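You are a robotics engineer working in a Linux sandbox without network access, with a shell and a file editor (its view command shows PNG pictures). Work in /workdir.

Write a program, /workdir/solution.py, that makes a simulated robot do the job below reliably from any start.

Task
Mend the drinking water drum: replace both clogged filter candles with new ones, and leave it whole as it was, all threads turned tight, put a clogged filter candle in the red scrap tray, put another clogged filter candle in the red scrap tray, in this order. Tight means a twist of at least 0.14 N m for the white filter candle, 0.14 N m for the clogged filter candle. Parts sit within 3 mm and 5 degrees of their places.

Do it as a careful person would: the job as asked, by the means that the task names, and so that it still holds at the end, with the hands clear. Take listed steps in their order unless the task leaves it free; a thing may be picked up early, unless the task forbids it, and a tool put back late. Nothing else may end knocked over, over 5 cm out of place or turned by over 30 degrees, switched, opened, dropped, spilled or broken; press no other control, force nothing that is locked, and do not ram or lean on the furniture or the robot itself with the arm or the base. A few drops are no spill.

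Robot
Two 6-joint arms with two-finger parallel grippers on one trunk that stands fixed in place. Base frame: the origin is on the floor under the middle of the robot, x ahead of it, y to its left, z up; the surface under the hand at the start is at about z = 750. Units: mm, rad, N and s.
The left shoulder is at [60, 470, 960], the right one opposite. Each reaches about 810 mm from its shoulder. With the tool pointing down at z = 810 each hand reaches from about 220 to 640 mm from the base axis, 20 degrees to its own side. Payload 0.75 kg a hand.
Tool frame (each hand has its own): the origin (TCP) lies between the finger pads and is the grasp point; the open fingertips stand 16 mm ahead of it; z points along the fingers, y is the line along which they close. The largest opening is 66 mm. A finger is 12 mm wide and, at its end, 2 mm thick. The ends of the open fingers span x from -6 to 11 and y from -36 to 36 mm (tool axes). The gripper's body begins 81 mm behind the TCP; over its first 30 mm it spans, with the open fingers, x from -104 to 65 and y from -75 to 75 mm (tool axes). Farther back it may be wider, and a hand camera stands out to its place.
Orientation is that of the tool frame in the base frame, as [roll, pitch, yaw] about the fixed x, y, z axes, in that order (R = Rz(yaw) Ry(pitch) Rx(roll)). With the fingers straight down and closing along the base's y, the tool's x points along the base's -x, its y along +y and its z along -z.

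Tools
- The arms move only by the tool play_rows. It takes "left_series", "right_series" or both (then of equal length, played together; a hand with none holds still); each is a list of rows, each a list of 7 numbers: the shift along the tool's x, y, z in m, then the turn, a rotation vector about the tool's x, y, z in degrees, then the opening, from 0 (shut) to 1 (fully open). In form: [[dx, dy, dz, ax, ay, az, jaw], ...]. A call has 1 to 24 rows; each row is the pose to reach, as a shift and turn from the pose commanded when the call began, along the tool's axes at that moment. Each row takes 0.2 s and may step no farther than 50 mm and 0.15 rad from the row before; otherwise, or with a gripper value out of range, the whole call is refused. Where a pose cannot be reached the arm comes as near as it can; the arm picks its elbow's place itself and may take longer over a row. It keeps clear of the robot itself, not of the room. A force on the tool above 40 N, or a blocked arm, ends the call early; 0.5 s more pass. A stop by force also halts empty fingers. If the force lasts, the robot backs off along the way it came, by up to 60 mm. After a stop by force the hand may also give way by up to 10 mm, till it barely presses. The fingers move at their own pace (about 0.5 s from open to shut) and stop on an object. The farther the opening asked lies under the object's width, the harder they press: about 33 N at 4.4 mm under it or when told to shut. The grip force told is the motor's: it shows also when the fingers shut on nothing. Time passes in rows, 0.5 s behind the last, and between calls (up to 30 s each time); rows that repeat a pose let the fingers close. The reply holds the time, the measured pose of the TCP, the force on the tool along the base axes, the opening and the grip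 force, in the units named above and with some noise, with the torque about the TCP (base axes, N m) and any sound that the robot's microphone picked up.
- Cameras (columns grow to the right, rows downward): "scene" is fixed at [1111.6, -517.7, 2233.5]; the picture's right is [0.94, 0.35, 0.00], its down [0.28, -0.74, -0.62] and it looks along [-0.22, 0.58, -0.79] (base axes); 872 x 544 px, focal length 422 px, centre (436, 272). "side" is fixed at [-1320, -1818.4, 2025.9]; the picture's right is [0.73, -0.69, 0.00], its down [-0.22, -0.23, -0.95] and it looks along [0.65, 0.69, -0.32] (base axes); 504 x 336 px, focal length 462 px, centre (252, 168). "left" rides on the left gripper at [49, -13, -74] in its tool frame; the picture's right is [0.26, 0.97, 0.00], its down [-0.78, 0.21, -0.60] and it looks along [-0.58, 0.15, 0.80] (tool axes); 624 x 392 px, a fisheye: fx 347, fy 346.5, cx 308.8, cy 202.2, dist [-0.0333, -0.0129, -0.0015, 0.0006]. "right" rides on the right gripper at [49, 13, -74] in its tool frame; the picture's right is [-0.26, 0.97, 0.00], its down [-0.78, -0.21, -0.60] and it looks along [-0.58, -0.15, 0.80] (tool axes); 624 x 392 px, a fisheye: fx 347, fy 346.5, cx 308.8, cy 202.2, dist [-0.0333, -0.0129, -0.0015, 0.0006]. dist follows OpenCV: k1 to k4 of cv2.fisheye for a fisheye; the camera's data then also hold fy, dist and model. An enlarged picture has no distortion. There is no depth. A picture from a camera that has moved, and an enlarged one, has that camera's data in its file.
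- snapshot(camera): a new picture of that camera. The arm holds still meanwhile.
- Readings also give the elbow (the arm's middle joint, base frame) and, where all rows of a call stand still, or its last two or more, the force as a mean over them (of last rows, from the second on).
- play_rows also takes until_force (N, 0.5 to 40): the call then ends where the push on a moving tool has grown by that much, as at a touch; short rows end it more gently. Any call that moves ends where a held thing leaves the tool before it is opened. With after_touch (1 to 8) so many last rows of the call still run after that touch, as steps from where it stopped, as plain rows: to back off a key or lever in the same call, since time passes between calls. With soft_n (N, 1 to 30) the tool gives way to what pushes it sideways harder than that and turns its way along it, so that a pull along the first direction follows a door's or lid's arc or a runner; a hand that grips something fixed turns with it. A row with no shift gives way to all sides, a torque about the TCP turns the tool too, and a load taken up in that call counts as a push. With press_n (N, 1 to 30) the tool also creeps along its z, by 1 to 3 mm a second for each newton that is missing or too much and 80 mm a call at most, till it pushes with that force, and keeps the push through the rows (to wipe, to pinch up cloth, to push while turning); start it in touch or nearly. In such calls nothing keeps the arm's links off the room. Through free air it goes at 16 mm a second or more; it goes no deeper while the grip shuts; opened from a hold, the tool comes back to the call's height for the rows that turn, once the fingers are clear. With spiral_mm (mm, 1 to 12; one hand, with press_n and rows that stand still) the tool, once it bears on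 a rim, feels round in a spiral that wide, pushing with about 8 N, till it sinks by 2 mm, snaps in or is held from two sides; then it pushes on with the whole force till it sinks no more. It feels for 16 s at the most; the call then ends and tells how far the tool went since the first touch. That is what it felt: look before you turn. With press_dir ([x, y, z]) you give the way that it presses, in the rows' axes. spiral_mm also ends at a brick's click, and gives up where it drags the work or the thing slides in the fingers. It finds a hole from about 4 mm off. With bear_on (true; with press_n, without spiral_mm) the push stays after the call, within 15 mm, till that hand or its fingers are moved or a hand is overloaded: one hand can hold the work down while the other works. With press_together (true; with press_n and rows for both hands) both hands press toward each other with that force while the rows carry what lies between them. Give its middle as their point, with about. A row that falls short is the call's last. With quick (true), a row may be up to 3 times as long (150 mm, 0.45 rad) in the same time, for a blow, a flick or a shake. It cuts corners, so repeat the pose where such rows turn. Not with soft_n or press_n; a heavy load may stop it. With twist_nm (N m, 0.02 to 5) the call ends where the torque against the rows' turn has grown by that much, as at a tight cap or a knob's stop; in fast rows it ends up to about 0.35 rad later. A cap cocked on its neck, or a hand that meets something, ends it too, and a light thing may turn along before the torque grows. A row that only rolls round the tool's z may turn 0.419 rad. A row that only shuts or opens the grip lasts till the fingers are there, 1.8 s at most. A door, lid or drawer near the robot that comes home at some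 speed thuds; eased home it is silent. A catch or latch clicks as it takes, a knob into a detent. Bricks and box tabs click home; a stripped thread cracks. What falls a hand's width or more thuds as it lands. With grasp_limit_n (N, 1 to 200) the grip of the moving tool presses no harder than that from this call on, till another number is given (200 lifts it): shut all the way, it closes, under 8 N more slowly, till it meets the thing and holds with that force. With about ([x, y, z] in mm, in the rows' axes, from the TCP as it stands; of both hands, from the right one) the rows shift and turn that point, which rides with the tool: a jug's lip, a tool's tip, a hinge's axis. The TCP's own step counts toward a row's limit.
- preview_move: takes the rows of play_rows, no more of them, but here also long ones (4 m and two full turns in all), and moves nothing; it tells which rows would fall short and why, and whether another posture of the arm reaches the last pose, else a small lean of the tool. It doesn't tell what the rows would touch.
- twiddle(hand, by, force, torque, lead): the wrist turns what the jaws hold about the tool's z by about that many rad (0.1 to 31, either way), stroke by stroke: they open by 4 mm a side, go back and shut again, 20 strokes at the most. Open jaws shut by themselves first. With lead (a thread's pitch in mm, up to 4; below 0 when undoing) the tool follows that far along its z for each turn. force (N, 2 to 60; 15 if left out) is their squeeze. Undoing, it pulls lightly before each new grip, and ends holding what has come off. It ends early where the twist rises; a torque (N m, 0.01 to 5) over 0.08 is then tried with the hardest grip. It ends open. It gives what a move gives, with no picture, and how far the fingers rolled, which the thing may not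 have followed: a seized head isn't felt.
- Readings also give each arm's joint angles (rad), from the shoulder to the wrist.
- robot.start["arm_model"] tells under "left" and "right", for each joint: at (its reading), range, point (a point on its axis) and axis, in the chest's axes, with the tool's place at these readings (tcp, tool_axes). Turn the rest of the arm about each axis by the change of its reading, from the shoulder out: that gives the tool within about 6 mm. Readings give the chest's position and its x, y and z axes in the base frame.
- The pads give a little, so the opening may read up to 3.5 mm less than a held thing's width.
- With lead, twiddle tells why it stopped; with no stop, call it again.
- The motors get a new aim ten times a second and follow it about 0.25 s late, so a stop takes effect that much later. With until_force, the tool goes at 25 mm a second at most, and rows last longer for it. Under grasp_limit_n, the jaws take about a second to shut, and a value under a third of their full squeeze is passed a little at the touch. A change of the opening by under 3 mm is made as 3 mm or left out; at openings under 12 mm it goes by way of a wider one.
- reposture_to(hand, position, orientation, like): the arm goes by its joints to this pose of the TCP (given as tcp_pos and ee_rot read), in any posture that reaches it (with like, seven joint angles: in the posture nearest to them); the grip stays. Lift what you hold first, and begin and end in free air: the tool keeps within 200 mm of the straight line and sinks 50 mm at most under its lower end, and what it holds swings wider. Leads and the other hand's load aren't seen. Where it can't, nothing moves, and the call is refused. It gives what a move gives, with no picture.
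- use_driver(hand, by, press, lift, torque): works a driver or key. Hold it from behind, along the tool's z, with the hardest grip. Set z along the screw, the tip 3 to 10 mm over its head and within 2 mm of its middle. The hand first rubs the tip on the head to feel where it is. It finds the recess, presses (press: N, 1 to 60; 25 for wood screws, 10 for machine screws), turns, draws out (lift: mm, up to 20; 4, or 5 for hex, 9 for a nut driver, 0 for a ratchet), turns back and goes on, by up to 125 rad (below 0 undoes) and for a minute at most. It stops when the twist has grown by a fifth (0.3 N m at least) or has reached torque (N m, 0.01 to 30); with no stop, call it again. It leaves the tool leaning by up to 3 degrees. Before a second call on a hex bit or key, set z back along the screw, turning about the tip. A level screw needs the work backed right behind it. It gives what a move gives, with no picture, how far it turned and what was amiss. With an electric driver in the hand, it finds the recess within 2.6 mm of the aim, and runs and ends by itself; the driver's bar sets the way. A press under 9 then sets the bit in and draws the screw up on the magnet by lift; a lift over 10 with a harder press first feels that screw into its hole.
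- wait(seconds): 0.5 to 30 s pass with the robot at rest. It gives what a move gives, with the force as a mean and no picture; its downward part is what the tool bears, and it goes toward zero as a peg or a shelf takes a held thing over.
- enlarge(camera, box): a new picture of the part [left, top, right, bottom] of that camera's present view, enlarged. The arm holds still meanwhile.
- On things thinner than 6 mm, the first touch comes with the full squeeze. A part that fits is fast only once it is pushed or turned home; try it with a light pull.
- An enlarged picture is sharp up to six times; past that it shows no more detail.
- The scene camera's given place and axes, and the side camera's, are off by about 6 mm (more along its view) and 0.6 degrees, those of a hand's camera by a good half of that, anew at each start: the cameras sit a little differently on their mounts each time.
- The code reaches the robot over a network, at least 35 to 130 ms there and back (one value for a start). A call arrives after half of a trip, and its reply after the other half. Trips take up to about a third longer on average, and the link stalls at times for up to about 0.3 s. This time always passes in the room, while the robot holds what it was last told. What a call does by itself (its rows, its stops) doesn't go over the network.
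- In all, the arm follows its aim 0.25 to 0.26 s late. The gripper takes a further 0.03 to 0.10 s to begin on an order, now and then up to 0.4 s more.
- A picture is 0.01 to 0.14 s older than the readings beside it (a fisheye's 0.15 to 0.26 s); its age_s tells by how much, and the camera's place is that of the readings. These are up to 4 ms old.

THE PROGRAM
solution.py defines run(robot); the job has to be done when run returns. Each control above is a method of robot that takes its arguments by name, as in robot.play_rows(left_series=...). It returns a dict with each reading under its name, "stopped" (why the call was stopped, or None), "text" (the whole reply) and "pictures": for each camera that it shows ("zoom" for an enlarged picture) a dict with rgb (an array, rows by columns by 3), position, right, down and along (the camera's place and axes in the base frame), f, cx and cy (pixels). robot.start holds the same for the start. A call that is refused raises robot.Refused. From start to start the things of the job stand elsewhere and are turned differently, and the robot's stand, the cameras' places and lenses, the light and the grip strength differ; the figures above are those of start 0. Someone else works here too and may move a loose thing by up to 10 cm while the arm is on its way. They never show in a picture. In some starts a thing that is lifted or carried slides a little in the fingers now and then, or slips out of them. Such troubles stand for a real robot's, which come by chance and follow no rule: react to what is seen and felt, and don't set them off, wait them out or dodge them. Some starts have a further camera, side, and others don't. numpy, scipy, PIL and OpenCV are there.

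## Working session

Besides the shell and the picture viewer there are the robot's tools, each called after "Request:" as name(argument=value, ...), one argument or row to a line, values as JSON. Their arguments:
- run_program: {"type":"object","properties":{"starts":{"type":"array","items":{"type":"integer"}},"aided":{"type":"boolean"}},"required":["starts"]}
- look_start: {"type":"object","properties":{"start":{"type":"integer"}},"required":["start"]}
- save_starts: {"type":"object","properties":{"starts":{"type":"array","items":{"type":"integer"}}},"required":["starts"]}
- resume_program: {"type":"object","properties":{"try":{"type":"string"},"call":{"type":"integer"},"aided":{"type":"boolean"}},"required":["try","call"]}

Start 0 reads:
t: 0.0
left_tcp_pos: [315.3, 162.0, 1057.6]
left_ee_rot: [3.133, -0.007, 3.141]
left_force: [0.4, -0.4, -0.2]
left_ft_torque: [-0.01, -0.05, 0.01]
left_gripper_width: 65.9
left_gripper_force: 0.0
left_joint angles: [0.878, 0.147, 0.0, 1.393, 0.0, 1.613, 0.878]
left_elbow: [124.9, 390.8, 1248.2]
right_tcp_pos: [278.2, -81.8, 1056.2]
right_ee_rot: [-3.13, -0.007, -3.14]
right_force: [-0.4, -0.4, 0.8]
right_ft_torque: [-0.02, -0.02, 0.01]
right_gripper_width: 65.9
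right_gripper_force: 0.0
right_joint angles: [1.059, 0.314, 0.0, 1.161, 0.0, 1.681, 1.056]
right_elbow: [133.0, -340.1, 1226.9]
chest position: [0.2, -0.0, 959.9]
chest axes: [[1.0, 0.0004, 0.0], [-0.0004, 1.0, 0.0], [0.0, 0.0, 1.0]]
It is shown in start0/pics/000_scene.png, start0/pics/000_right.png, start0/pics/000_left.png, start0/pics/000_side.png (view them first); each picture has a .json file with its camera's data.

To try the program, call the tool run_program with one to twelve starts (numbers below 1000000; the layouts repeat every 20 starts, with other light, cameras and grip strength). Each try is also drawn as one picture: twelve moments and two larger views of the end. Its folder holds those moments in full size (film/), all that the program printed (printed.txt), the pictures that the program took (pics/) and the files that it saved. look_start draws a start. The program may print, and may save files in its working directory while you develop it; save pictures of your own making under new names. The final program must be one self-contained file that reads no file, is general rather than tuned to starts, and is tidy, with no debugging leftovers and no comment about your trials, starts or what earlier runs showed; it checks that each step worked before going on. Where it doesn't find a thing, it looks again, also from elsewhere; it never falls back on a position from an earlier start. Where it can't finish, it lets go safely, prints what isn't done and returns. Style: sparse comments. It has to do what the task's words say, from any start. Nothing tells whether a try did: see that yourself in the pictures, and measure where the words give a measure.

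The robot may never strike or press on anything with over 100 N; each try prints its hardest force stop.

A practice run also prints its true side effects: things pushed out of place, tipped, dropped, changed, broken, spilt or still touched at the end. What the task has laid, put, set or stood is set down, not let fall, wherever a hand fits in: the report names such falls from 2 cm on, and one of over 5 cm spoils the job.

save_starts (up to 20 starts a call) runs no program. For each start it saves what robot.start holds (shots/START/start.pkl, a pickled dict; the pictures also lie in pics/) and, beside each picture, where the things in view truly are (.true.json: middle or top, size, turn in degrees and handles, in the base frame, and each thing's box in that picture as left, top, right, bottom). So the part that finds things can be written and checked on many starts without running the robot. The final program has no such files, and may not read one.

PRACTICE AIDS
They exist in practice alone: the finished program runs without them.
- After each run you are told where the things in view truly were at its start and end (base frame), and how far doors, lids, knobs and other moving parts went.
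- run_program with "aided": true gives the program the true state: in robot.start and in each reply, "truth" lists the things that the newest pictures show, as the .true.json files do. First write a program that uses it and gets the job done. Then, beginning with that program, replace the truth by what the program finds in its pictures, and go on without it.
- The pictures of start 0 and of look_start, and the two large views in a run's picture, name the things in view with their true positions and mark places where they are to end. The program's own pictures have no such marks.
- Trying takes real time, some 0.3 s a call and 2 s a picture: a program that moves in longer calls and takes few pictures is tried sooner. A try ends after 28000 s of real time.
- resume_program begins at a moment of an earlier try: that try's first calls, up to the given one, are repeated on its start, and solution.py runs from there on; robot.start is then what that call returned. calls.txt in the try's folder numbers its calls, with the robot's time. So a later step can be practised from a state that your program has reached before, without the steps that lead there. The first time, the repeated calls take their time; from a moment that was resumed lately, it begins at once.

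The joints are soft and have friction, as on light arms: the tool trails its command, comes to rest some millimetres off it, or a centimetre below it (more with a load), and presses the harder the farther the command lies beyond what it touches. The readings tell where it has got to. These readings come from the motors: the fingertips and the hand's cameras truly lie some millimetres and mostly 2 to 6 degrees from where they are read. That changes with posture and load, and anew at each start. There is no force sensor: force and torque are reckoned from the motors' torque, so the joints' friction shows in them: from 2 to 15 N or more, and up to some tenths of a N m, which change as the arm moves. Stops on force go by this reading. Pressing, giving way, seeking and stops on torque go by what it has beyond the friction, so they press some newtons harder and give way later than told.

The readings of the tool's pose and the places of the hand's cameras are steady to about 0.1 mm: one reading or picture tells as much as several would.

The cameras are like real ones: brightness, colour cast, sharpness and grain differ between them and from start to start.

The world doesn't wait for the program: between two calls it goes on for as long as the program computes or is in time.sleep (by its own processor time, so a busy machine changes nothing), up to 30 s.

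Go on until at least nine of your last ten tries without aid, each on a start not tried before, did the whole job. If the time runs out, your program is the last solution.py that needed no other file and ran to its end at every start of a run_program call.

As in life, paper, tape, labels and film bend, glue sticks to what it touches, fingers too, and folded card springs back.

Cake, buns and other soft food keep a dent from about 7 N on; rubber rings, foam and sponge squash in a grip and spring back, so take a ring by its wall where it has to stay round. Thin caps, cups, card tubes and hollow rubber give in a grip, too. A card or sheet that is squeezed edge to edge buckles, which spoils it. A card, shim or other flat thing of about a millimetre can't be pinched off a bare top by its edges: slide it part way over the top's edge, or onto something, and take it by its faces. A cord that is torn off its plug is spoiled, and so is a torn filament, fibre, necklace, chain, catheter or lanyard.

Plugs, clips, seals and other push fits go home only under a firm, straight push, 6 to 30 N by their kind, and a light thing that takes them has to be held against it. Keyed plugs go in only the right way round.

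```bash
cd /workdir; ls -laR . | head -50; for f in start0/pics/*.json; do echo $f; cat $f; echo; done; nproc; free -g; python3 -c "import cv2, scipy, numpy; print(cv2.__version__, scipy.__version__, numpy.__version__)"
```

```text
.:
total 16
drwxr-xr-x  4 agent agent 4096 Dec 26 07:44 .
drwxr-xr-x 22 root  root  4096 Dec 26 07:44 ..
drwxr-xr-x  2 agent agent 4096 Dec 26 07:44 pics
drwxr-xr-x  3 agent agent 4096 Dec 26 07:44 start0

./pics:
total 8
drwxr-xr-x 2 agent agent 4096 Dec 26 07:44 .
drwxr-xr-x 4 agent agent 4096 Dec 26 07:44 ..

./start0:
total 12
drwxr-xr-x 3 agent agent 4096 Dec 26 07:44 .
drwxr-xr-x 4 agent agent 4096 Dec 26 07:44 ..
drwxr-xr-x 2 agent agent 4096 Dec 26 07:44 pics

./start0/pics:
total 1832
drwxr-xr-x 2 agent agent   4096 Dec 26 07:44 .
drwxr-xr-x 3 agent agent   4096 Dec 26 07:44 ..
-rw-r--r-- 1 agent agent    272 Jan  1  1970 000_left.json
-rw-r--r-- 1 agent agent 367941 Jan  1  1970 000_left.png
-rw-r--r-- 1 agent agent    271 Jan  1  1970 000_right.json
-rw-r--r-- 1 agent agent 360056 Jan  1  1970 000_right.png
-rw-r--r-- 1 agent agent    197 Jan  1  1970 000_scene.json
-rw-r--r-- 1 agent agent 831323 Jan  1  1970 000_scene.png
-rw-r--r-- 1 agent agent    199 Jan  1  1970 000_side.json
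-rw-r--r-- 1 agent agent 289882 Jan  1  1970 000_side.png
start0/pics/000_left.json
{"position": [266.8, 149.8, 1133.1], "right": [-0.2558, 0.9667, 0.0101], "down": [0.7801, 0.2002, 0.5928], "along": [0.571, 0.1596, -0.8053], "f": 347.0, "cx": 308.8, "cy": 202.2, "fy": 346.5, "dist": [-0.0333, -0.0129, -0.0015, 0.0006], "model": "fisheye", "age_s": 0.22}
start0/pics/000_right.json
{"position": [229.7, -67.9, 1130.8], "right": [0.2536, 0.9672, -0.013], "down": [0.78, -0.1966, 0.594], "along": [0.572, -0.1608, -0.8043], "f": 347.0, "cx": 308.8, "cy": 202.2, "fy": 346.5, "dist": [-0.0333, -0.0129, -0.0015, 0.0006], "model": "fisheye", "age_s": 0.186}
start0/pics/000_scene.json
{"position": [1111.6, -517.7, 2233.5], "right": [0.9358, 0.3526, 0.0], "down": [0.2773, -0.7358, -0.6178], "along": [-0.2179, 0.5781, -0.7863], "f": 422.0, "cx": 436.0, "cy": 272.0, "age_s": 0.087}
start0/pics/000_side.json
{"position": [-1320.0, -1818.4, 2025.9], "right": [0.7273, -0.6864, 0.0], "down": [-0.2217, -0.2349, -0.9464], "along": [0.6496, 0.6883, -0.323], "f": 461.6, "cx": 252.0, "cy": 168.0, "age_s": 0.113}
2
               total        used        free      shared  buff/cache   available
Mem:               3           0           3           0           0           3
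Swap:              0           0           0
4.12.0 1.16.1 2.3.5
```

View /workdir/start0/pics/000_scene.png

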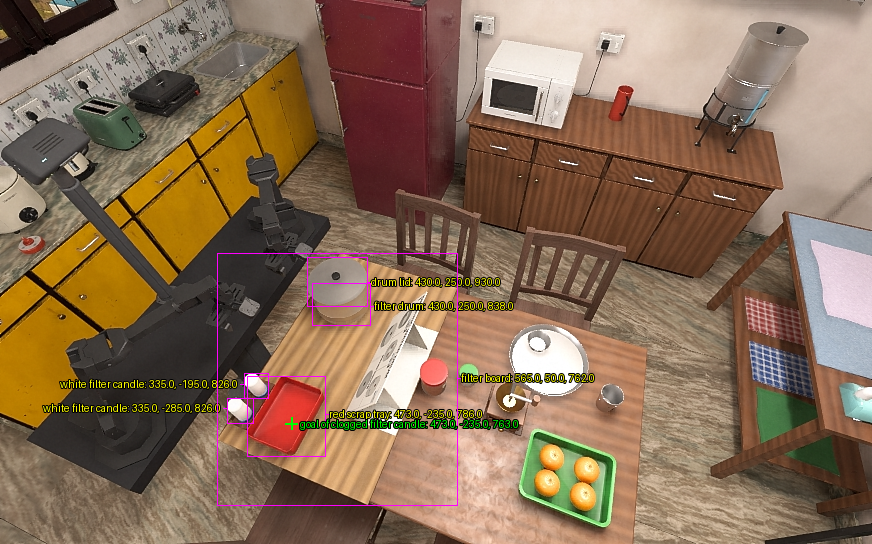

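View /workdir/start0/pics/000_right.png

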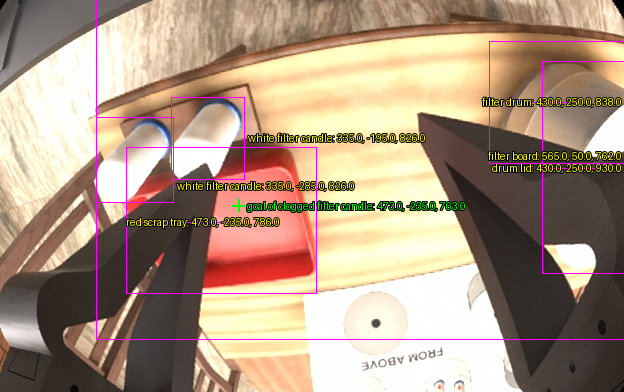

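View /workdir/start0/pics/000_left.png

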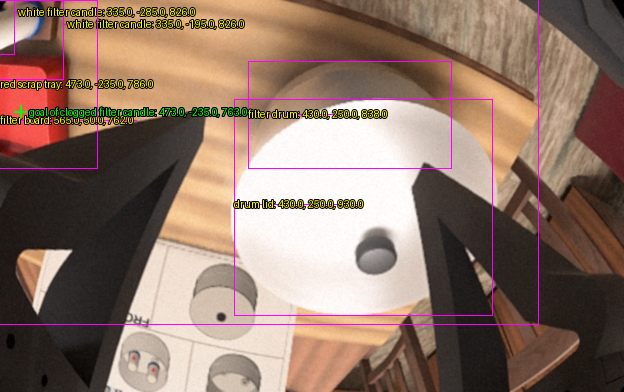

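View /workdir/start0/pics/000_side.png

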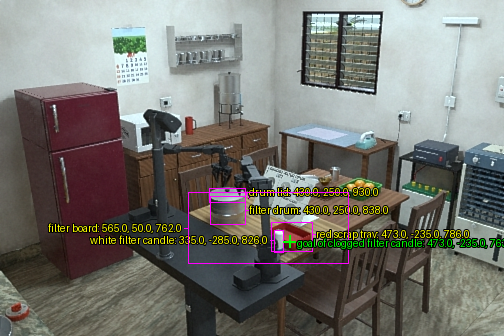

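Request:
save_starts(
  starts=[0,1,2,3,4,5,6,7,8,9,10,11,12,13,14,15,16,17,18,19],
)

```text
shots/0: start.pkl, pics/000_scene.true.json, pics/000_right.true.json, pics/000_left.true.json, pics/000_side.true.json
shots/1: start.pkl, pics/000_scene.true.json, pics/000_right.true.json, pics/000_left.true.json, pics/000_side.true.json
shots/2: start.pkl, pics/000_scene.true.json, pics/000_right.true.json, pics/000_left.true.json, pics/000_side.true.json
shots/3: start.pkl, pics/000_scene.true.json, pics/000_right.true.json, pics/000_left.true.json, pics/000_side.true.json
shots/4: start.pkl, pics/000_scene.true.json, pics/000_right.true.json, pics/000_left.true.json, pics/000_side.true.json
shots/5: start.pkl, pics/000_scene.true.json, pics/000_right.true.json, pics/000_left.true.json, pics/000_side.true.json
shots/6: start.pkl, pics/000_scene.true.json, pics/000_right.true.json, pics/000_left.true.json, pics/000_side.true.json
shots/7: start.pkl, pics/000_scene.true.json, pics/000_right.true.json, pics/000_left.true.json, pics/000_side.true.json
shots/8: start.pkl, pics/000_scene.true.json, pics/000_right.true.json, pics/000_left.true.json, pics/000_side.true.json
shots/9: start.pkl, pics/000_scene.true.json, pics/000_right.true.json, pics/000_left.true.json, pics/000_side.true.json
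shots/10: start.pkl, pics/000_scene.true.json, pics/000_right.true.json, pics/000_left.true.json, pics/000_side.true.json
shots/11: start.pkl, pics/000_scene.true.json, pics/000_right.true.json, pics/000_left.true.json, pics/000_side.true.json
shots/12: start.pkl, pics/000_scene.true.json, pics/000_right.true.json, pics/000_left.true.json, pics/000_side.true.json
shots/13: start.pkl, pics/000_scene.true.json, pics/000_right.true.json, pics/000_left.true.json, pics/000_side.true.json
shots/14: start.pkl, pics/000_scene.true.json, pics/000_right.true.json, pics/000_left.true.json, pics/000_side.true.json
shots/15: start.pkl, pics/000_scene.true.json, pics/000_right.true.json, pics/000_left.true.json, pics/000_side.true.json
shots/16: start.pkl, pics/000_scene.true.json, pics/000_right.true.json, pics/000_left.true.json, pics/000_side.true.json
shots/17: start.pkl, pics/000_scene.true.json, pics/000_right.true.json, pics/000_left.true.json, pics/000_side.true.json
shots/18: start.pkl, pics/000_scene.true.json, pics/000_right.true.json, pics/000_left.true.json, pics/000_side.true.json
shots/19: start.pkl, pics/000_scene.true.json, pics/000_right.true.json, pics/000_left.true.json, pics/000_side.true.json
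```

```bash
cd /workdir; ls shots/0/pics; cat shots/0/pics/000_scene.true.json; echo; python3 -c "
import pickle,pprint
s=pickle.load(open('shots/0/start.pkl','rb'))
for k,v in s.items():
    if k=='pictures':
        for c,p in v.items(): print(c,{a:(b if a!='rgb' else b.shape) for a,b in p.items()})
    else: print(k, pprint.pformat(v,width=200))
"
```

```text
000_left.json
000_left.png
000_left.true.json
000_right.json
000_right.png
000_right.true.json
000_scene.json
000_scene.png
000_scene.true.json
000_side.json
000_side.png
000_side.true.json
{"time_s": 0.0, "things": [{"name": "drum lid", "centre": [430.0, 250.0, 930.0], "size": [226.0, 226.0, 43.0], "yaw": -90.0, "tilt": 0, "foot_top_z": [909.0, 952.0], "box": [307, 257, 367, 306]}, {"name": "white filter candle", "centre": [335.0, -195.0, 826.0], "size": [52.0, 52.0, 127.0], "yaw": -90.0, "tilt": 0, "foot_top_z": [763.0, 890.0], "box": [244, 373, 268, 398]}, {"name": "white filter candle", "centre": [335.0, -285.0, 826.0], "size": [52.0, 52.0, 127.0], "yaw": -90.0, "tilt": 0, "foot_top_z": [763.0, 890.0], "box": [227, 398, 253, 423]}, {"name": "scrap", "top": [473.0, -235.0, 763.0], "size": [214.0, 164.0], "yaw": -90.0}, {"name": "filter drum", "centre": [430.0, 250.0, 838.0], "size": [223.0, 223.0, 158.0], "yaw": -90.0, "tilt": 0, "foot_top_z": [759.0, 917.0], "box": [312, 283, 370, 325]}, {"name": "red scrap tray", "centre": [473.0, -235.0, 786.0], "size": [220.0, 170.0, 55.0], "yaw": -90.0, "tilt": 0, "foot_top_z": [759.0, 814.0], "box": [247, 376, 325, 456]}, {"name": "filter board", "centre": [565.0, 50.0, 762.0], "size": [870.0, 560.0, 25.0], "yaw": -90.0, "tilt": 0, "foot_top_z": [750.0, 775.0], "box": [217, 253, 457, 505]}]}
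stopped None
text ('t: 0.0\n'
 'left_tcp_pos: [315.3, 162.0, 1057.6]\n'
 'left_ee_rot: [3.133, -0.007, 3.141]\n'
 'left_force: [0.4, -0.4, -0.2]\n'
 'left_ft_torque: [-0.01, -0.05, 0.01]\n'
 'left_gripper_width: 65.9\n'
 'left_gripper_force: 0.0\n'
 'left_joint angles: [0.878, 0.147, 0.0, 1.393, 0.0, 1.613, 0.878]\n'
 'left_elbow: [124.9, 390.8, 1248.2]\n'
 'right_tcp_pos: [278.2, -81.8, 1056.2]\n'
 'right_ee_rot: [-3.13, -0.007, -3.14]\n'
 'right_force: [-0.4, -0.4, 0.8]\n'
 'right_ft_torque: [-0.02, -0.02, 0.01]\n'
 'right_gripper_width: 65.9\n'
 'right_gripper_force: 0.0\n'
 'right_joint angles: [1.059, 0.314, 0.0, 1.161, 0.0, 1.681, 1.056]\n'
 'right_elbow: [133.0, -340.1, 1226.9]\n'
 'chest position: [0.2, -0.0, 959.9]\n'
 'chest axes: [[1.0, 0.0004, 0.0], [-0.0004, 1.0, 0.0], [0.0, 0.0, 1.0]]')
t 0.0
left_tcp_pos [315.3, 162.0, 1057.6]
left_ee_rot [3.133, -0.007, 3.141]
left_force [0.4, -0.4, -0.2]
left_ft_torque [-0.01, -0.05, 0.01]
left_gripper_width 65.9
left_gripper_force 0.0
left_joint angles [0.878, 0.147, 0.0, 1.393, 0.0, 1.613, 0.878]
left_elbow [124.9, 390.8, 1248.2]
right_tcp_pos [278.2, -81.8, 1056.2]
right_ee_rot [-3.13, -0.007, -3.14]
right_force [-0.4, -0.4, 0.8]
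right_ft_torque [-0.02, -0.02, 0.01]
right_gripper_width 65.9
right_gripper_force 0.0
right_joint angles [1.059, 0.314, 0.0, 1.161, 0.0, 1.681, 1.056]
right_elbow [133.0, -340.1, 1226.9]
chest position [0.2, -0.0, 959.9]
chest axes [[1.0, 0.0004, 0.0], [-0.0004, 1.0, 0.0], [0.0, 0.0, 1.0]]
scene {'position': array([1111.6, -517.7, 2233.5]), 'right': array([0.9358, 0.3526, 0.    ]), 'down': array([ 0.2773, -0.7358, -0.6178]), 'along': array([-0.2179,  0.5781, -0.7863]), 'f': 422.0, 'cx': 436.0, 'cy': 272.0, 'age_s': 0.087, 'rgb': (544, 872, 3)}
right {'position': array([ 229.7,  -67.9, 1130.8]), 'right': array([ 0.2536,  0.9672, -0.013 ]), 'down': array([ 0.78  , -0.1966,  0.594 ]), 'along': array([ 0.572 , -0.1608, -0.8043]), 'f': 347.0, 'cx': 308.8, 'cy': 202.2, 'fy': 346.5, 'dist': array([-0.0333, -0.0129, -0.0015,  0.0006]), 'model': 'fisheye', 'age_s': 0.186, 'rgb': (392, 624, 3)}
left {'position': array([ 266.8,  149.8, 1133.1]), 'right': array([-0.2558,  0.9667,  0.0101]), 'down': array([0.7801, 0.2002, 0.5928]), 'along': array([ 0.571 ,  0.1596, -0.8053]), 'f': 347.0, 'cx': 308.8, 'cy': 202.2, 'fy': 346.5, 'dist': array([-0.0333, -0.0129, -0.0015,  0.0006]), 'model': 'fisheye', 'age_s': 0.22, 'rgb': (392, 624, 3)}
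side {'position': array([-1320. , -1818.4,  2025.9]), 'right': array([ 0.7273, -0.6864,  0.    ]), 'down': array([-0.2217, -0.2349, -0.9464]), 'along': array([ 0.6496,  0.6883, -0.323 ]), 'f': 461.6, 'cx': 252.0, 'cy': 168.0, 'age_s': 0.113, 'rgb': (336, 504, 3)}
arm_model {'left': {'at': [0.87877, 0.14608, 0.0, 1.39347, 0.00052, 1.61338, 0.8772],
          'axis': [[0.0, 0.0, -1.0], [0.7699, 0.6382, 0.0], [0.0, 0.0, 0.0], [0.7699, 0.6382, 0.0], [-0.6378, 0.7695, -0.0311], [0.7699, 0.6381, -0.0004], [0.0077, -0.0086, 0.9999]],
          'point': [[60.0, 470.0, -48.0], [60.0, 470.0, 0.0], [60.0, 470.0, 0.0], [125.5, 391.0, 288.1], [253.0, 237.1, 294.3], [316.8, 160.1, 297.5], [316.0, 161.0, 192.7]],
          'range': [[-3.05433, 3.05433], [-1.81514, 1.22173], [0.0, 0.0], [0.03491, 3.10669], [-3.05433, 3.05433], [-1.8326, 2.19911], [-3.05433, 3.05433]],
          'slides': [False, False, False, False, False, False, False],
          'tcp': [315.4, 161.8, 97.7],
          'tool_axes': [[-1.0, 0.0007, 0.0069], [0.0007, 1.0, 0.0086], [-0.0069, 0.0086, -0.9999]]},
 'right': {'at': [1.05924, 0.31346, 0.0, 1.16064, 0.00035, 1.68128, 1.05662],
           'axis': [[0.0, 0.0, 1.0], [-0.872, 0.4895, 0.0], [0.0, 0.0, 0.0], [-0.872, 0.4895, 0.0], [0.4872, 0.8679, 0.0965], [-0.872, 0.4894, 0.0004], [-0.007, -0.0118, -0.9999]],
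           'point': [[60.0, -470.0, -48.1], [60.0, -470.0, 0.0], [60.0, -470.0, 0.0], [133.0, -339.9, 267.0], [230.4, -166.4, 286.3], [279.2, -79.6, 296.0], [278.4, -80.8, 191.2]],
           'range': [[-3.05433, 3.05433], [-1.81514, 1.22173], [0.0, 0.0], [0.03491, 3.10669], [-3.05433, 3.05433], [-1.8326, 2.19911], [-3.05433, 3.05433]],
           'slides': [False, False, False, False, False, False, False],
           'tcp': [277.8, -81.9, 96.3],
           'tool_axes': [[-1.0, -0.0019, 0.0063], [-0.002, 0.9999, -0.0118], [-0.0062, -0.0118, -0.9999]]}}
```

```bash
cd /workdir; python3 -c "
import json,pickle
for i in range(20):
    s=pickle.load(open(f'shots/{i}/start.pkl','rb'))
    print('---',i,list(s['pictures']), s['left_tcp_pos'], s['right_tcp_pos'], s['chest position'] if 'chest position' in s else '', s['pictures']['scene']['position'])
    t=json.load(open(f'shots/{i}/pics/000_scene.true.json'))
    for o in (t if isinstance(t,list) else t['things']):
        print('   ',{k:v for k,v in o.items() if k!='box'})
"
```

```text
--- 0 ['scene', 'right', 'left', 'side'] [315.3, 162.0, 1057.6] [278.2, -81.8, 1056.2] [0.2, -0.0, 959.9] [1111.6 -517.7 2233.5]
    {'name': 'drum lid', 'centre': [430.0, 250.0, 930.0], 'size': [226.0, 226.0, 43.0], 'yaw': -90.0, 'tilt': 0, 'foot_top_z': [909.0, 952.0]}
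    {'name': 'white filter candle', 'centre': [335.0, -195.0, 826.0], 'size': [52.0, 52.0, 127.0], 'yaw': -90.0, 'tilt': 0, 'foot_top_z': [763.0, 890.0]}
    {'name': 'white filter candle', 'centre': [335.0, -285.0, 826.0], 'size': [52.0, 52.0, 127.0], 'yaw': -90.0, 'tilt': 0, 'foot_top_z': [763.0, 890.0]}
    {'name': 'scrap', 'top': [473.0, -235.0, 763.0], 'size': [214.0, 164.0], 'yaw': -90.0}
    {'name': 'filter drum', 'centre': [430.0, 250.0, 838.0], 'size': [223.0, 223.0, 158.0], 'yaw': -90.0, 'tilt': 0, 'foot_top_z': [759.0, 917.0]}
    {'name': 'red scrap tray', 'centre': [473.0, -235.0, 786.0], 'size': [220.0, 170.0, 55.0], 'yaw': -90.0, 'tilt': 0, 'foot_top_z': [759.0, 814.0]}
    {'name': 'filter board', 'centre': [565.0, 50.0, 762.0], 'size': [870.0, 560.0, 25.0], 'yaw': -90.0, 'tilt': 0, 'foot_top_z': [750.0, 775.0]}
--- 1 ['scene', 'right', 'left', 'side'] [281.2, 73.0, 1096.1] [352.9, -224.3, 1057.4] [0.2, 0.0, 960.0] [  683.2 -1477.9  2297.7]
    {'name': 'drum lid', 'centre': [430.0, 150.0, 930.0], 'size': [226.0, 226.0, 43.0], 'yaw': -90.0, 'tilt': 0, 'foot_top_z': [909.0, 952.0]}
    {'name': 'white filter candle', 'centre': [335.0, -295.0, 826.0], 'size': [52.0, 52.0, 127.0], 'yaw': -90.0, 'tilt': 0, 'foot_top_z': [763.0, 890.0]}
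    {'name': 'white filter candle', 'centre': [335.0, -385.0, 826.0], 'size': [52.0, 52.0, 127.0], 'yaw': -90.0, 'tilt': 0, 'foot_top_z': [763.0, 890.0]}
    {'name': 'scrap', 'top': [473.0, -335.0, 763.0], 'size': [214.0, 164.0], 'yaw': -90.0}
    {'name': 'red scrap tray', 'centre': [473.0, -335.0, 786.0], 'size': [220.0, 170.0, 55.0], 'yaw': -90.0, 'tilt': 0, 'foot_top_z': [759.0, 814.0]}
    {'name': 'filter drum', 'centre': [430.0, 150.0, 838.0], 'size': [223.0, 223.0, 158.0], 'yaw': -90.0, 'tilt': 0, 'foot_top_z': [759.0, 917.0]}
    {'name': 'filter board', 'centre': [565.0, -50.0, 762.0], 'size': [870.0, 560.0, 25.0], 'yaw': -90.0, 'tilt': 0, 'foot_top_z': [750.0, 775.0]}
--- 2 ['scene', 'right', 'left', 'side'] [356.5, 218.7, 1057.3] [272.9, -98.3, 1057.2] [0.1, -0.0, 960.2] [ 128.2 -164.4 2162.4]
    {'name': 'drum lid', 'centre': [530.0, 250.0, 930.0], 'size': [226.0, 226.0, 43.0], 'yaw': -90.0, 'tilt': 0, 'foot_top_z': [909.0, 952.0]}
    {'name': 'white filter candle', 'centre': [435.0, -195.0, 826.0], 'size': [52.0, 52.0, 127.0], 'yaw': -90.0, 'tilt': 0, 'foot_top_z': [763.0, 890.0]}
    {'name': 'white filter candle', 'centre': [435.0, -285.0, 826.0], 'size': [52.0, 52.0, 127.0], 'yaw': -90.0, 'tilt': 0, 'foot_top_z': [763.0, 890.0]}
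    {'name': 'scrap', 'top': [573.0, -235.0, 763.0], 'size': [214.0, 164.0], 'yaw': -90.0}
    {'name': 'filter drum', 'centre': [530.0, 250.0, 838.0], 'size': [223.0, 223.0, 158.0], 'yaw': -90.0, 'tilt': 0, 'foot_top_z': [759.0, 917.0]}
    {'name': 'red scrap tray', 'centre': [573.0, -235.0, 786.0], 'size': [220.0, 170.0, 55.0], 'yaw': -90.0, 'tilt': 0, 'foot_top_z': [759.0, 814.0]}
--- 3 ['scene', 'right', 'left', 'side'] [359.4, 677.1, 1042.4] [350.0, -229.5, 1057.6] [0.1, 0.1, 960.0] [1069.8 -513.1 2338.4]
    {'name': 'drum lid', 'centre': [430.0, 150.0, 930.0], 'size': [226.0, 226.0, 43.0], 'yaw': -90.0, 'tilt': 0, 'foot_top_z': [909.0, 952.0]}
    {'name': 'white filter candle', 'centre': [335.0, -295.0, 826.0], 'size': [52.0, 52.0, 127.0], 'yaw': -90.0, 'tilt': 0, 'foot_top_z': [763.0, 890.0]}
    {'name': 'white filter candle', 'centre': [335.0, -385.0, 826.0], 'size': [52.0, 52.0, 127.0], 'yaw': -90.0, 'tilt': 0, 'foot_top_z': [763.0, 890.0]}
    {'name': 'scrap', 'top': [473.0, -335.0, 763.0], 'size': [214.0, 164.0], 'yaw': -90.0}
    {'name': 'red scrap tray', 'centre': [473.0, -335.0, 786.0], 'size': [220.0, 170.0, 55.0], 'yaw': -90.0, 'tilt': 0, 'foot_top_z': [759.0, 814.0]}
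    {'name': 'filter board', 'centre': [565.0, -50.0, 762.0], 'size': [870.0, 560.0, 25.0], 'yaw': -90.0, 'tilt': 0, 'foot_top_z': [750.0, 775.0]}
--- 4 ['scene', 'right', 'left', 'side'] [315.1, 161.7, 1057.2] [272.4, -100.2, 1098.1] [-0.1, 0.0, 959.9] [  89.  -365.5 2019.7]
    {'name': 'drum lid', 'centre': [430.0, 250.0, 930.0], 'size': [226.0, 226.0, 43.0], 'yaw': -90.0, 'tilt': 0, 'foot_top_z': [909.0, 952.0]}
    {'name': 'white filter candle', 'centre': [335.0, -195.0, 826.0], 'size': [52.0, 52.0, 127.0], 'yaw': -90.0, 'tilt': 0, 'foot_top_z': [763.0, 890.0]}
    {'name': 'white filter candle', 'centre': [335.0, -285.0, 826.0], 'size': [52.0, 52.0, 127.0], 'yaw': -90.0, 'tilt': 0, 'foot_top_z': [763.0, 890.0]}
    {'name': 'scrap', 'top': [473.0, -235.0, 763.0], 'size': [214.0, 164.0], 'yaw': -90.0}
    {'name': 'filter drum', 'centre': [430.0, 250.0, 838.0], 'size': [223.0, 223.0, 158.0], 'yaw': -90.0, 'tilt': 0, 'foot_top_z': [759.0, 917.0]}
    {'name': 'red scrap tray', 'centre': [473.0, -235.0, 786.0], 'size': [220.0, 170.0, 55.0], 'yaw': -90.0, 'tilt': 0, 'foot_top_z': [759.0, 814.0]}
    {'name': 'filter board', 'centre': [565.0, 50.0, 762.0], 'size': [870.0, 560.0, 25.0], 'yaw': -90.0, 'tilt': 0, 'foot_top_z': [750.0, 775.0]}
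--- 5 ['scene', 'right', 'left', 'side'] [294.3, 296.6, 1184.8] [287.7, -37.8, 1055.6] [0.0, 0.2, 960.0] [1568.9 -842.6 2173.4]
    {'name': 'drum lid', 'centre': [480.0, 350.0, 930.0], 'size': [226.0, 226.0, 43.0], 'yaw': -90.0, 'tilt': 0, 'foot_top_z': [909.0, 952.0]}
    {'name': 'white filter candle', 'centre': [385.0, -95.0, 826.0], 'size': [52.0, 52.0, 127.0], 'yaw': -90.0, 'tilt': 0, 'foot_top_z': [763.0, 890.0]}
    {'name': 'white filter candle', 'centre': [385.0, -185.0, 826.0], 'size': [52.0, 52.0, 127.0], 'yaw': -90.0, 'tilt': 0, 'foot_top_z': [763.0, 890.0]}
    {'name': 'scrap', 'top': [523.0, -135.0, 763.0], 'size': [214.0, 164.0], 'yaw': -90.0}
    {'name': 'red scrap tray', 'centre': [523.0, -135.0, 786.0], 'size': [220.0, 170.0, 55.0], 'yaw': -90.0, 'tilt': 0, 'foot_top_z': [759.0, 814.0]}
    {'name': 'filter drum', 'centre': [480.0, 350.0, 838.0], 'size': [223.0, 223.0, 158.0], 'yaw': -90.0, 'tilt': 0, 'foot_top_z': [759.0, 917.0]}
--- 6 ['scene', 'right', 'left', 'side'] [329.3, 131.4, 1057.0] [311.9, -168.9, 1121.2] [-0.2, -0.1, 959.9] [  99.4 -777.6 1304.7]
    {'name': 'drum lid', 'centre': [430.0, 200.0, 930.0], 'size': [226.0, 226.0, 43.0], 'yaw': -90.0, 'tilt': 0, 'foot_top_z': [909.0, 952.0]}
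    {'name': 'white filter candle', 'centre': [335.0, -245.0, 826.0], 'size': [52.0, 52.0, 127.0], 'yaw': -90.0, 'tilt': 0, 'foot_top_z': [763.0, 890.0]}
    {'name': 'white filter candle', 'centre': [335.0, -335.0, 826.0], 'size': [52.0, 52.0, 127.0], 'yaw': -90.0, 'tilt': 0, 'foot_top_z': [763.0, 890.0]}
    {'name': 'scrap', 'top': [473.0, -285.0, 763.0], 'size': [214.0, 164.0], 'yaw': -90.0}
    {'name': 'filter drum', 'centre': [430.0, 200.0, 838.0], 'size': [223.0, 223.0, 158.0], 'yaw': -90.0, 'tilt': 0, 'foot_top_z': [759.0, 917.0]}
    {'name': 'filter board', 'centre': [565.0, 0.0, 762.0], 'size': [870.0, 560.0, 25.0], 'yaw': -90.0, 'tilt': 0, 'foot_top_z': [750.0, 775.0]}
    {'name': 'red scrap tray', 'centre': [473.0, -285.0, 786.0], 'size': [220.0, 170.0, 55.0], 'yaw': -90.0, 'tilt': 0, 'foot_top_z': [759.0, 814.0]}
--- 7 ['scene', 'right', 'left', 'side'] [285.5, 210.2, 1134.2] [288.0, -33.7, 1079.2] [-0.2, -0.2, 960.0] [2062.9 1643.  2293.5]
    {'name': 'drum lid', 'centre': [430.0, 350.0, 930.0], 'size': [226.0, 226.0, 43.0], 'yaw': -90.0, 'tilt': 0, 'foot_top_z': [909.0, 952.0]}
    {'name': 'white filter candle', 'centre': [335.0, -95.0, 826.0], 'size': [52.0, 52.0, 127.0], 'yaw': -90.0, 'tilt': 0, 'foot_top_z': [763.0, 890.0]}
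    {'name': 'white filter candle', 'centre': [335.0, -185.0, 826.0], 'size': [52.0, 52.0, 127.0], 'yaw': -90.0, 'tilt': 0, 'foot_top_z': [763.0, 890.0]}
    {'name': 'scrap', 'top': [473.0, -135.0, 763.0], 'size': [214.0, 164.0], 'yaw': -90.0}
    {'name': 'red scrap tray', 'centre': [473.0, -135.0, 786.0], 'size': [220.0, 170.0, 55.0], 'yaw': -90.0, 'tilt': 0, 'foot_top_z': [759.0, 814.0]}
    {'name': 'filter drum', 'centre': [430.0, 350.0, 838.0], 'size': [223.0, 223.0, 158.0], 'yaw': -90.0, 'tilt': 0, 'foot_top_z': [759.0, 917.0]}
--- 8 ['scene', 'right', 'left', 'side'] [327.3, 260.9, 1113.5] [289.4, -7.3, 1055.8] [0.3, 0.1, 960.0] [   6.8 -551.6 2189.1]
    {'name': 'drum lid', 'centre': [480.0, 350.0, 930.0], 'size': [226.0, 226.0, 43.0], 'yaw': -90.0, 'tilt': 0, 'foot_top_z': [909.0, 952.0]}
    {'name': 'white filter candle', 'centre': [385.0, -95.0, 826.0], 'size': [52.0, 52.0, 127.0], 'yaw': -90.0, 'tilt': 0, 'foot_top_z': [763.0, 890.0]}
    {'name': 'white filter candle', 'centre': [385.0, -185.0, 826.0], 'size': [52.0, 52.0, 127.0], 'yaw': -90.0, 'tilt': 0, 'foot_top_z': [763.0, 890.0]}
    {'name': 'scrap', 'top': [523.0, -135.0, 763.0], 'size': [214.0, 164.0], 'yaw': -90.0}
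    {'name': 'filter drum', 'centre': [480.0, 350.0, 838.0], 'size': [223.0, 223.0, 158.0], 'yaw': -90.0, 'tilt': 0, 'foot_top_z': [759.0, 917.0]}
    {'name': 'red scrap tray', 'centre': [523.0, -135.0, 786.0], 'size': [220.0, 170.0, 55.0], 'yaw': -90.0, 'tilt': 0, 'foot_top_z': [759.0, 814.0]}
--- 9 ['scene', 'right', 'left', 'side'] [260.2, 128.3, 1080.7] [276.5, -87.4, 1056.8] [-0.1, -0.1, 959.9] [2010.6 1684.7 2242.6]
    {'name': 'drum lid', 'centre': [430.0, 250.0, 930.0], 'size': [226.0, 226.0, 43.0], 'yaw': -90.0, 'tilt': 0, 'foot_top_z': [909.0, 952.0]}
    {'name': 'white filter candle', 'centre': [335.0, -195.0, 826.0], 'size': [52.0, 52.0, 127.0], 'yaw': -90.0, 'tilt': 0, 'foot_top_z': [763.0, 890.0]}
    {'name': 'white filter candle', 'centre': [335.0, -285.0, 826.0], 'size': [52.0, 52.0, 127.0], 'yaw': -90.0, 'tilt': 0, 'foot_top_z': [763.0, 890.0]}
    {'name': 'scrap', 'top': [473.0, -235.0, 763.0], 'size': [214.0, 164.0], 'yaw': -90.0}
    {'name': 'filter drum', 'centre': [430.0, 250.0, 838.0], 'size': [223.0, 223.0, 158.0], 'yaw': -90.0, 'tilt': 0, 'foot_top_z': [759.0, 917.0]}
    {'name': 'red scrap tray', 'centre': [473.0, -235.0, 786.0], 'size': [220.0, 170.0, 55.0], 'yaw': -90.0, 'tilt': 0, 'foot_top_z': [759.0, 814.0]}
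    {'name': 'filter board', 'centre': [565.0, 50.0, 762.0], 'size': [870.0, 560.0, 25.0], 'yaw': -90.0, 'tilt': 0, 'foot_top_z': [750.0, 775.0]}
--- 10 ['scene', 'right', 'left', 'side'] [354.0, 685.1, 1045.3] [260.8, -126.7, 1112.2] [-0.0, -0.1, 960.2] [1006.5 -720.4 2106.5]
    {'name': 'drum lid', 'centre': [530.0, 150.0, 930.0], 'size': [226.0, 226.0, 43.0], 'yaw': -90.0, 'tilt': 0, 'foot_top_z': [909.0, 952.0]}
    {'name': 'white filter candle', 'centre': [435.0, -295.0, 826.0], 'size': [52.0, 52.0, 127.0], 'yaw': -90.0, 'tilt': 0, 'foot_top_z': [763.0, 890.0]}
    {'name': 'white filter candle', 'centre': [435.0, -385.0, 826.0], 'size': [52.0, 52.0, 127.0], 'yaw': -90.0, 'tilt': 0, 'foot_top_z': [763.0, 890.0]}
    {'name': 'scrap', 'top': [573.0, -335.0, 763.0], 'size': [214.0, 164.0], 'yaw': -90.0}
--- 11 ['scene', 'right', 'left', 'side'] [325.4, 141.0, 1057.3] [272.9, -98.9, 1057.0] [0.1, 0.2, 960.0] [ 115.8 -259.4 2155.6]
    {'name': 'drum lid', 'centre': [480.0, 200.0, 930.0], 'size': [226.0, 226.0, 43.0], 'yaw': -90.0, 'tilt': 0, 'foot_top_z': [909.0, 952.0]}
    {'name': 'white filter candle', 'centre': [385.0, -245.0, 826.0], 'size': [52.0, 52.0, 127.0], 'yaw': -90.0, 'tilt': 0, 'foot_top_z': [763.0, 890.0]}
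    {'name': 'white filter candle', 'centre': [385.0, -335.0, 826.0], 'size': [52.0, 52.0, 127.0], 'yaw': -90.0, 'tilt': 0, 'foot_top_z': [763.0, 890.0]}
    {'name': 'scrap', 'top': [523.0, -285.0, 763.0], 'size': [214.0, 164.0], 'yaw': -90.0}
    {'name': 'filter drum', 'centre': [480.0, 200.0, 838.0], 'size': [223.0, 223.0, 158.0], 'yaw': -90.0, 'tilt': 0, 'foot_top_z': [759.0, 917.0]}
    {'name': 'red scrap tray', 'centre': [523.0, -285.0, 786.0], 'size': [220.0, 170.0, 55.0], 'yaw': -90.0, 'tilt': 0, 'foot_top_z': [759.0, 814.0]}
    {'name': 'filter board', 'centre': [615.0, 0.0, 762.0], 'size': [870.0, 560.0, 25.0], 'yaw': -90.0, 'tilt': 0, 'foot_top_z': [750.0, 775.0]}
--- 12 ['scene', 'right', 'left', 'side'] [279.6, 761.6, 1075.2] [282.9, -64.3, 1056.3] [-0.0, -0.1, 960.1] [ 159.6 -411.1 1867.8]
    {'name': 'drum lid', 'centre': [530.0, 300.0, 930.0], 'size': [226.0, 226.0, 43.0], 'yaw': -90.0, 'tilt': 0, 'foot_top_z': [909.0, 952.0]}
    {'name': 'white filter candle', 'centre': [435.0, -145.0, 826.0], 'size': [52.0, 52.0, 127.0], 'yaw': -90.0, 'tilt': 0, 'foot_top_z': [763.0, 890.0]}
    {'name': 'white filter candle', 'centre': [435.0, -235.0, 826.0], 'size': [52.0, 52.0, 127.0], 'yaw': -90.0, 'tilt': 0, 'foot_top_z': [763.0, 890.0]}
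    {'name': 'scrap', 'top': [573.0, -185.0, 763.0], 'size': [214.0, 164.0], 'yaw': -90.0}
    {'name': 'red scrap tray', 'centre': [573.0, -185.0, 786.0], 'size': [220.0, 170.0, 55.0], 'yaw': -90.0, 'tilt': 0, 'foot_top_z': [759.0, 814.0]}
--- 13 ['scene', 'right', 'left', 'side'] [285.4, 53.5, 1056.5] [311.3, -168.8, 1113.8] [-0.0, -0.2, 960.0] [-483.1 -964.9 2228. ]
    {'name': 'drum lid', 'centre': [430.0, 150.0, 930.0], 'size': [226.0, 226.0, 43.0], 'yaw': -90.0, 'tilt': 0, 'foot_top_z': [909.0, 952.0]}
    {'name': 'white filter candle', 'centre': [335.0, -295.0, 826.0], 'size': [52.0, 52.0, 127.0], 'yaw': -90.0, 'tilt': 0, 'foot_top_z': [763.0, 890.0]}
    {'name': 'white filter candle', 'centre': [335.0, -385.0, 826.0], 'size': [52.0, 52.0, 127.0], 'yaw': -90.0, 'tilt': 0, 'foot_top_z': [763.0, 890.0]}
    {'name': 'scrap', 'top': [473.0, -335.0, 763.0], 'size': [214.0, 164.0], 'yaw': -90.0}
    {'name': 'filter drum', 'centre': [430.0, 150.0, 838.0], 'size': [223.0, 223.0, 158.0], 'yaw': -90.0, 'tilt': 0, 'foot_top_z': [759.0, 917.0]}
    {'name': 'red scrap tray', 'centre': [473.0, -335.0, 786.0], 'size': [220.0, 170.0, 55.0], 'yaw': -90.0, 'tilt': 0, 'foot_top_z': [759.0, 814.0]}
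    {'name': 'filter board', 'centre': [565.0, -50.0, 762.0], 'size': [870.0, 560.0, 25.0], 'yaw': -90.0, 'tilt': 0, 'foot_top_z': [750.0, 775.0]}
--- 14 ['scene', 'right', 'left', 'side'] [326.2, 138.1, 1057.7] [260.9, -126.2, 1082.2] [-0.1, 0.0, 960.1] [1170.8 -786.8 1941.4]
    {'name': 'drum lid', 'centre': [430.0, 200.0, 930.0], 'size': [226.0, 226.0, 43.0], 'yaw': -90.0, 'tilt': 0, 'foot_top_z': [909.0, 952.0]}
    {'name': 'white filter candle', 'centre': [335.0, -245.0, 826.0], 'size': [52.0, 52.0, 127.0], 'yaw': -90.0, 'tilt': 0, 'foot_top_z': [763.0, 890.0]}
    {'name': 'white filter candle', 'centre': [335.0, -335.0, 826.0], 'size': [52.0, 52.0, 127.0], 'yaw': -90.0, 'tilt': 0, 'foot_top_z': [763.0, 890.0]}
    {'name': 'scrap', 'top': [473.0, -285.0, 763.0], 'size': [214.0, 164.0], 'yaw': -90.0}
    {'name': 'filter drum', 'centre': [430.0, 200.0, 838.0], 'size': [223.0, 223.0, 158.0], 'yaw': -90.0, 'tilt': 0, 'foot_top_z': [759.0, 917.0]}
    {'name': 'red scrap tray', 'centre': [473.0, -285.0, 786.0], 'size': [220.0, 170.0, 55.0], 'yaw': -90.0, 'tilt': 0, 'foot_top_z': [759.0, 814.0]}
    {'name': 'filter board', 'centre': [565.0, 0.0, 762.0], 'size': [870.0, 560.0, 25.0], 'yaw': -90.0, 'tilt': 0, 'foot_top_z': [750.0, 775.0]}
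--- 15 ['scene', 'right', 'left', 'side'] [356.5, 681.1, 1045.5] [362.7, -208.0, 1058.4] [-0.2, -0.1, 960.0] [ 172.6 -595.4 1884.2]
    {'name': 'drum lid', 'centre': [480.0, 150.0, 930.0], 'size': [226.0, 226.0, 43.0], 'yaw': -90.0, 'tilt': 0, 'foot_top_z': [909.0, 952.0]}
    {'name': 'white filter candle', 'centre': [385.0, -295.0, 826.0], 'size': [52.0, 52.0, 127.0], 'yaw': -90.0, 'tilt': 0, 'foot_top_z': [763.0, 890.0]}
    {'name': 'white filter candle', 'centre': [385.0, -385.0, 826.0], 'size': [52.0, 52.0, 127.0], 'yaw': -90.0, 'tilt': 0, 'foot_top_z': [763.0, 890.0]}
    {'name': 'scrap', 'top': [523.0, -335.0, 763.0], 'size': [214.0, 164.0], 'yaw': -90.0}
    {'name': 'red scrap tray', 'centre': [523.0, -335.0, 786.0], 'size': [220.0, 170.0, 55.0], 'yaw': -90.0, 'tilt': 0, 'foot_top_z': [759.0, 814.0]}
    {'name': 'filter board', 'centre': [615.0, -50.0, 762.0], 'size': [870.0, 560.0, 25.0], 'yaw': -90.0, 'tilt': 0, 'foot_top_z': [750.0, 775.0]}
--- 16 ['scene', 'right', 'left', 'side'] [332.1, 254.9, 1098.9] [279.2, -77.9, 1056.5] [0.0, 0.1, 959.8] [ 574.9 -336.3 2248.5]
    {'name': 'drum lid', 'centre': [530.0, 300.0, 930.0], 'size': [226.0, 226.0, 43.0], 'yaw': -90.0, 'tilt': 0, 'foot_top_z': [909.0, 952.0]}
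    {'name': 'white filter candle', 'centre': [435.0, -145.0, 826.0], 'size': [52.0, 52.0, 127.0], 'yaw': -90.0, 'tilt': 0, 'foot_top_z': [763.0, 890.0]}
    {'name': 'white filter candle', 'centre': [435.0, -235.0, 826.0], 'size': [52.0, 52.0, 127.0], 'yaw': -90.0, 'tilt': 0, 'foot_top_z': [763.0, 890.0]}
    {'name': 'scrap', 'top': [573.0, -185.0, 763.0], 'size': [214.0, 164.0], 'yaw': -90.0}
    {'name': 'filter drum', 'centre': [530.0, 300.0, 838.0], 'size': [223.0, 223.0, 158.0], 'yaw': -90.0, 'tilt': 0, 'foot_top_z': [759.0, 917.0]}
    {'name': 'red scrap tray', 'centre': [573.0, -185.0, 786.0], 'size': [220.0, 170.0, 55.0], 'yaw': -90.0, 'tilt': 0, 'foot_top_z': [759.0, 814.0]}
--- 17 ['scene', 'right', 'left', 'side'] [326.0, 139.2, 1057.4] [283.9, -60.2, 1055.9] [-0.1, 0.0, 960.0] [1008.8 -572.2 2176.4]
    {'name': 'drum lid', 'centre': [430.0, 250.0, 930.0], 'size': [226.0, 226.0, 43.0], 'yaw': -90.0, 'tilt': 0, 'foot_top_z': [909.0, 952.0]}
    {'name': 'white filter candle', 'centre': [335.0, -195.0, 826.0], 'size': [52.0, 52.0, 127.0], 'yaw': -90.0, 'tilt': 0, 'foot_top_z': [763.0, 890.0]}
    {'name': 'white filter candle', 'centre': [335.0, -285.0, 826.0], 'size': [52.0, 52.0, 127.0], 'yaw': -90.0, 'tilt': 0, 'foot_top_z': [763.0, 890.0]}
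    {'name': 'scrap', 'top': [473.0, -235.0, 763.0], 'size': [214.0, 164.0], 'yaw': -90.0}
    {'name': 'filter drum', 'centre': [430.0, 250.0, 838.0], 'size': [223.0, 223.0, 158.0], 'yaw': -90.0, 'tilt': 0, 'foot_top_z': [759.0, 917.0]}
    {'name': 'red scrap tray', 'centre': [473.0, -235.0, 786.0], 'size': [220.0, 170.0, 55.0], 'yaw': -90.0, 'tilt': 0, 'foot_top_z': [759.0, 814.0]}
    {'name': 'filter board', 'centre': [565.0, 50.0, 762.0], 'size': [870.0, 560.0, 25.0], 'yaw': -90.0, 'tilt': 0, 'foot_top_z': [750.0, 775.0]}
--- 18 ['scene', 'right', 'left', 'side'] [305.7, 738.2, 1046.4] [278.9, -78.7, 1056.9] [0.1, 0.1, 960.0] [ 156.8 -214.3 2143.6]
    {'name': 'drum lid', 'centre': [530.0, 250.0, 930.0], 'size': [226.0, 226.0, 43.0], 'yaw': -90.0, 'tilt': 0, 'foot_top_z': [909.0, 952.0]}
    {'name': 'white filter candle', 'centre': [435.0, -195.0, 826.0], 'size': [52.0, 52.0, 127.0], 'yaw': -90.0, 'tilt': 0, 'foot_top_z': [763.0, 890.0]}
    {'name': 'white filter candle', 'centre': [435.0, -285.0, 826.0], 'size': [52.0, 52.0, 127.0], 'yaw': -90.0, 'tilt': 0, 'foot_top_z': [763.0, 890.0]}
    {'name': 'scrap', 'top': [573.0, -235.0, 763.0], 'size': [214.0, 164.0], 'yaw': -90.0}
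    {'name': 'red scrap tray', 'centre': [573.0, -235.0, 786.0], 'size': [220.0, 170.0, 55.0], 'yaw': -90.0, 'tilt': 0, 'foot_top_z': [759.0, 814.0]}
--- 19 ['scene', 'right', 'left', 'side'] [201.1, 698.4, 1121.7] [289.3, -15.1, 1055.6] [-0.2, 0.0, 960.2] [ 153.5 -176.7 2082.3]
    {'name': 'drum lid', 'centre': [530.0, 350.0, 930.0], 'size': [226.0, 226.0, 43.0], 'yaw': -90.0, 'tilt': 0, 'foot_top_z': [909.0, 952.0]}
    {'name': 'white filter candle', 'centre': [435.0, -95.0, 826.0], 'size': [52.0, 52.0, 127.0], 'yaw': -90.0, 'tilt': 0, 'foot_top_z': [763.0, 890.0]}
    {'name': 'white filter candle', 'centre': [435.0, -185.0, 826.0], 'size': [52.0, 52.0, 127.0], 'yaw': -90.0, 'tilt': 0, 'foot_top_z': [763.0, 890.0]}
    {'name': 'scrap', 'top': [573.0, -135.0, 763.0], 'size': [214.0, 164.0], 'yaw': -90.0}
    {'name': 'red scrap tray', 'centre': [573.0, -135.0, 786.0], 'size': [220.0, 170.0, 55.0], 'yaw': -90.0, 'tilt': 0, 'foot_top_z': [759.0, 814.0]}
```

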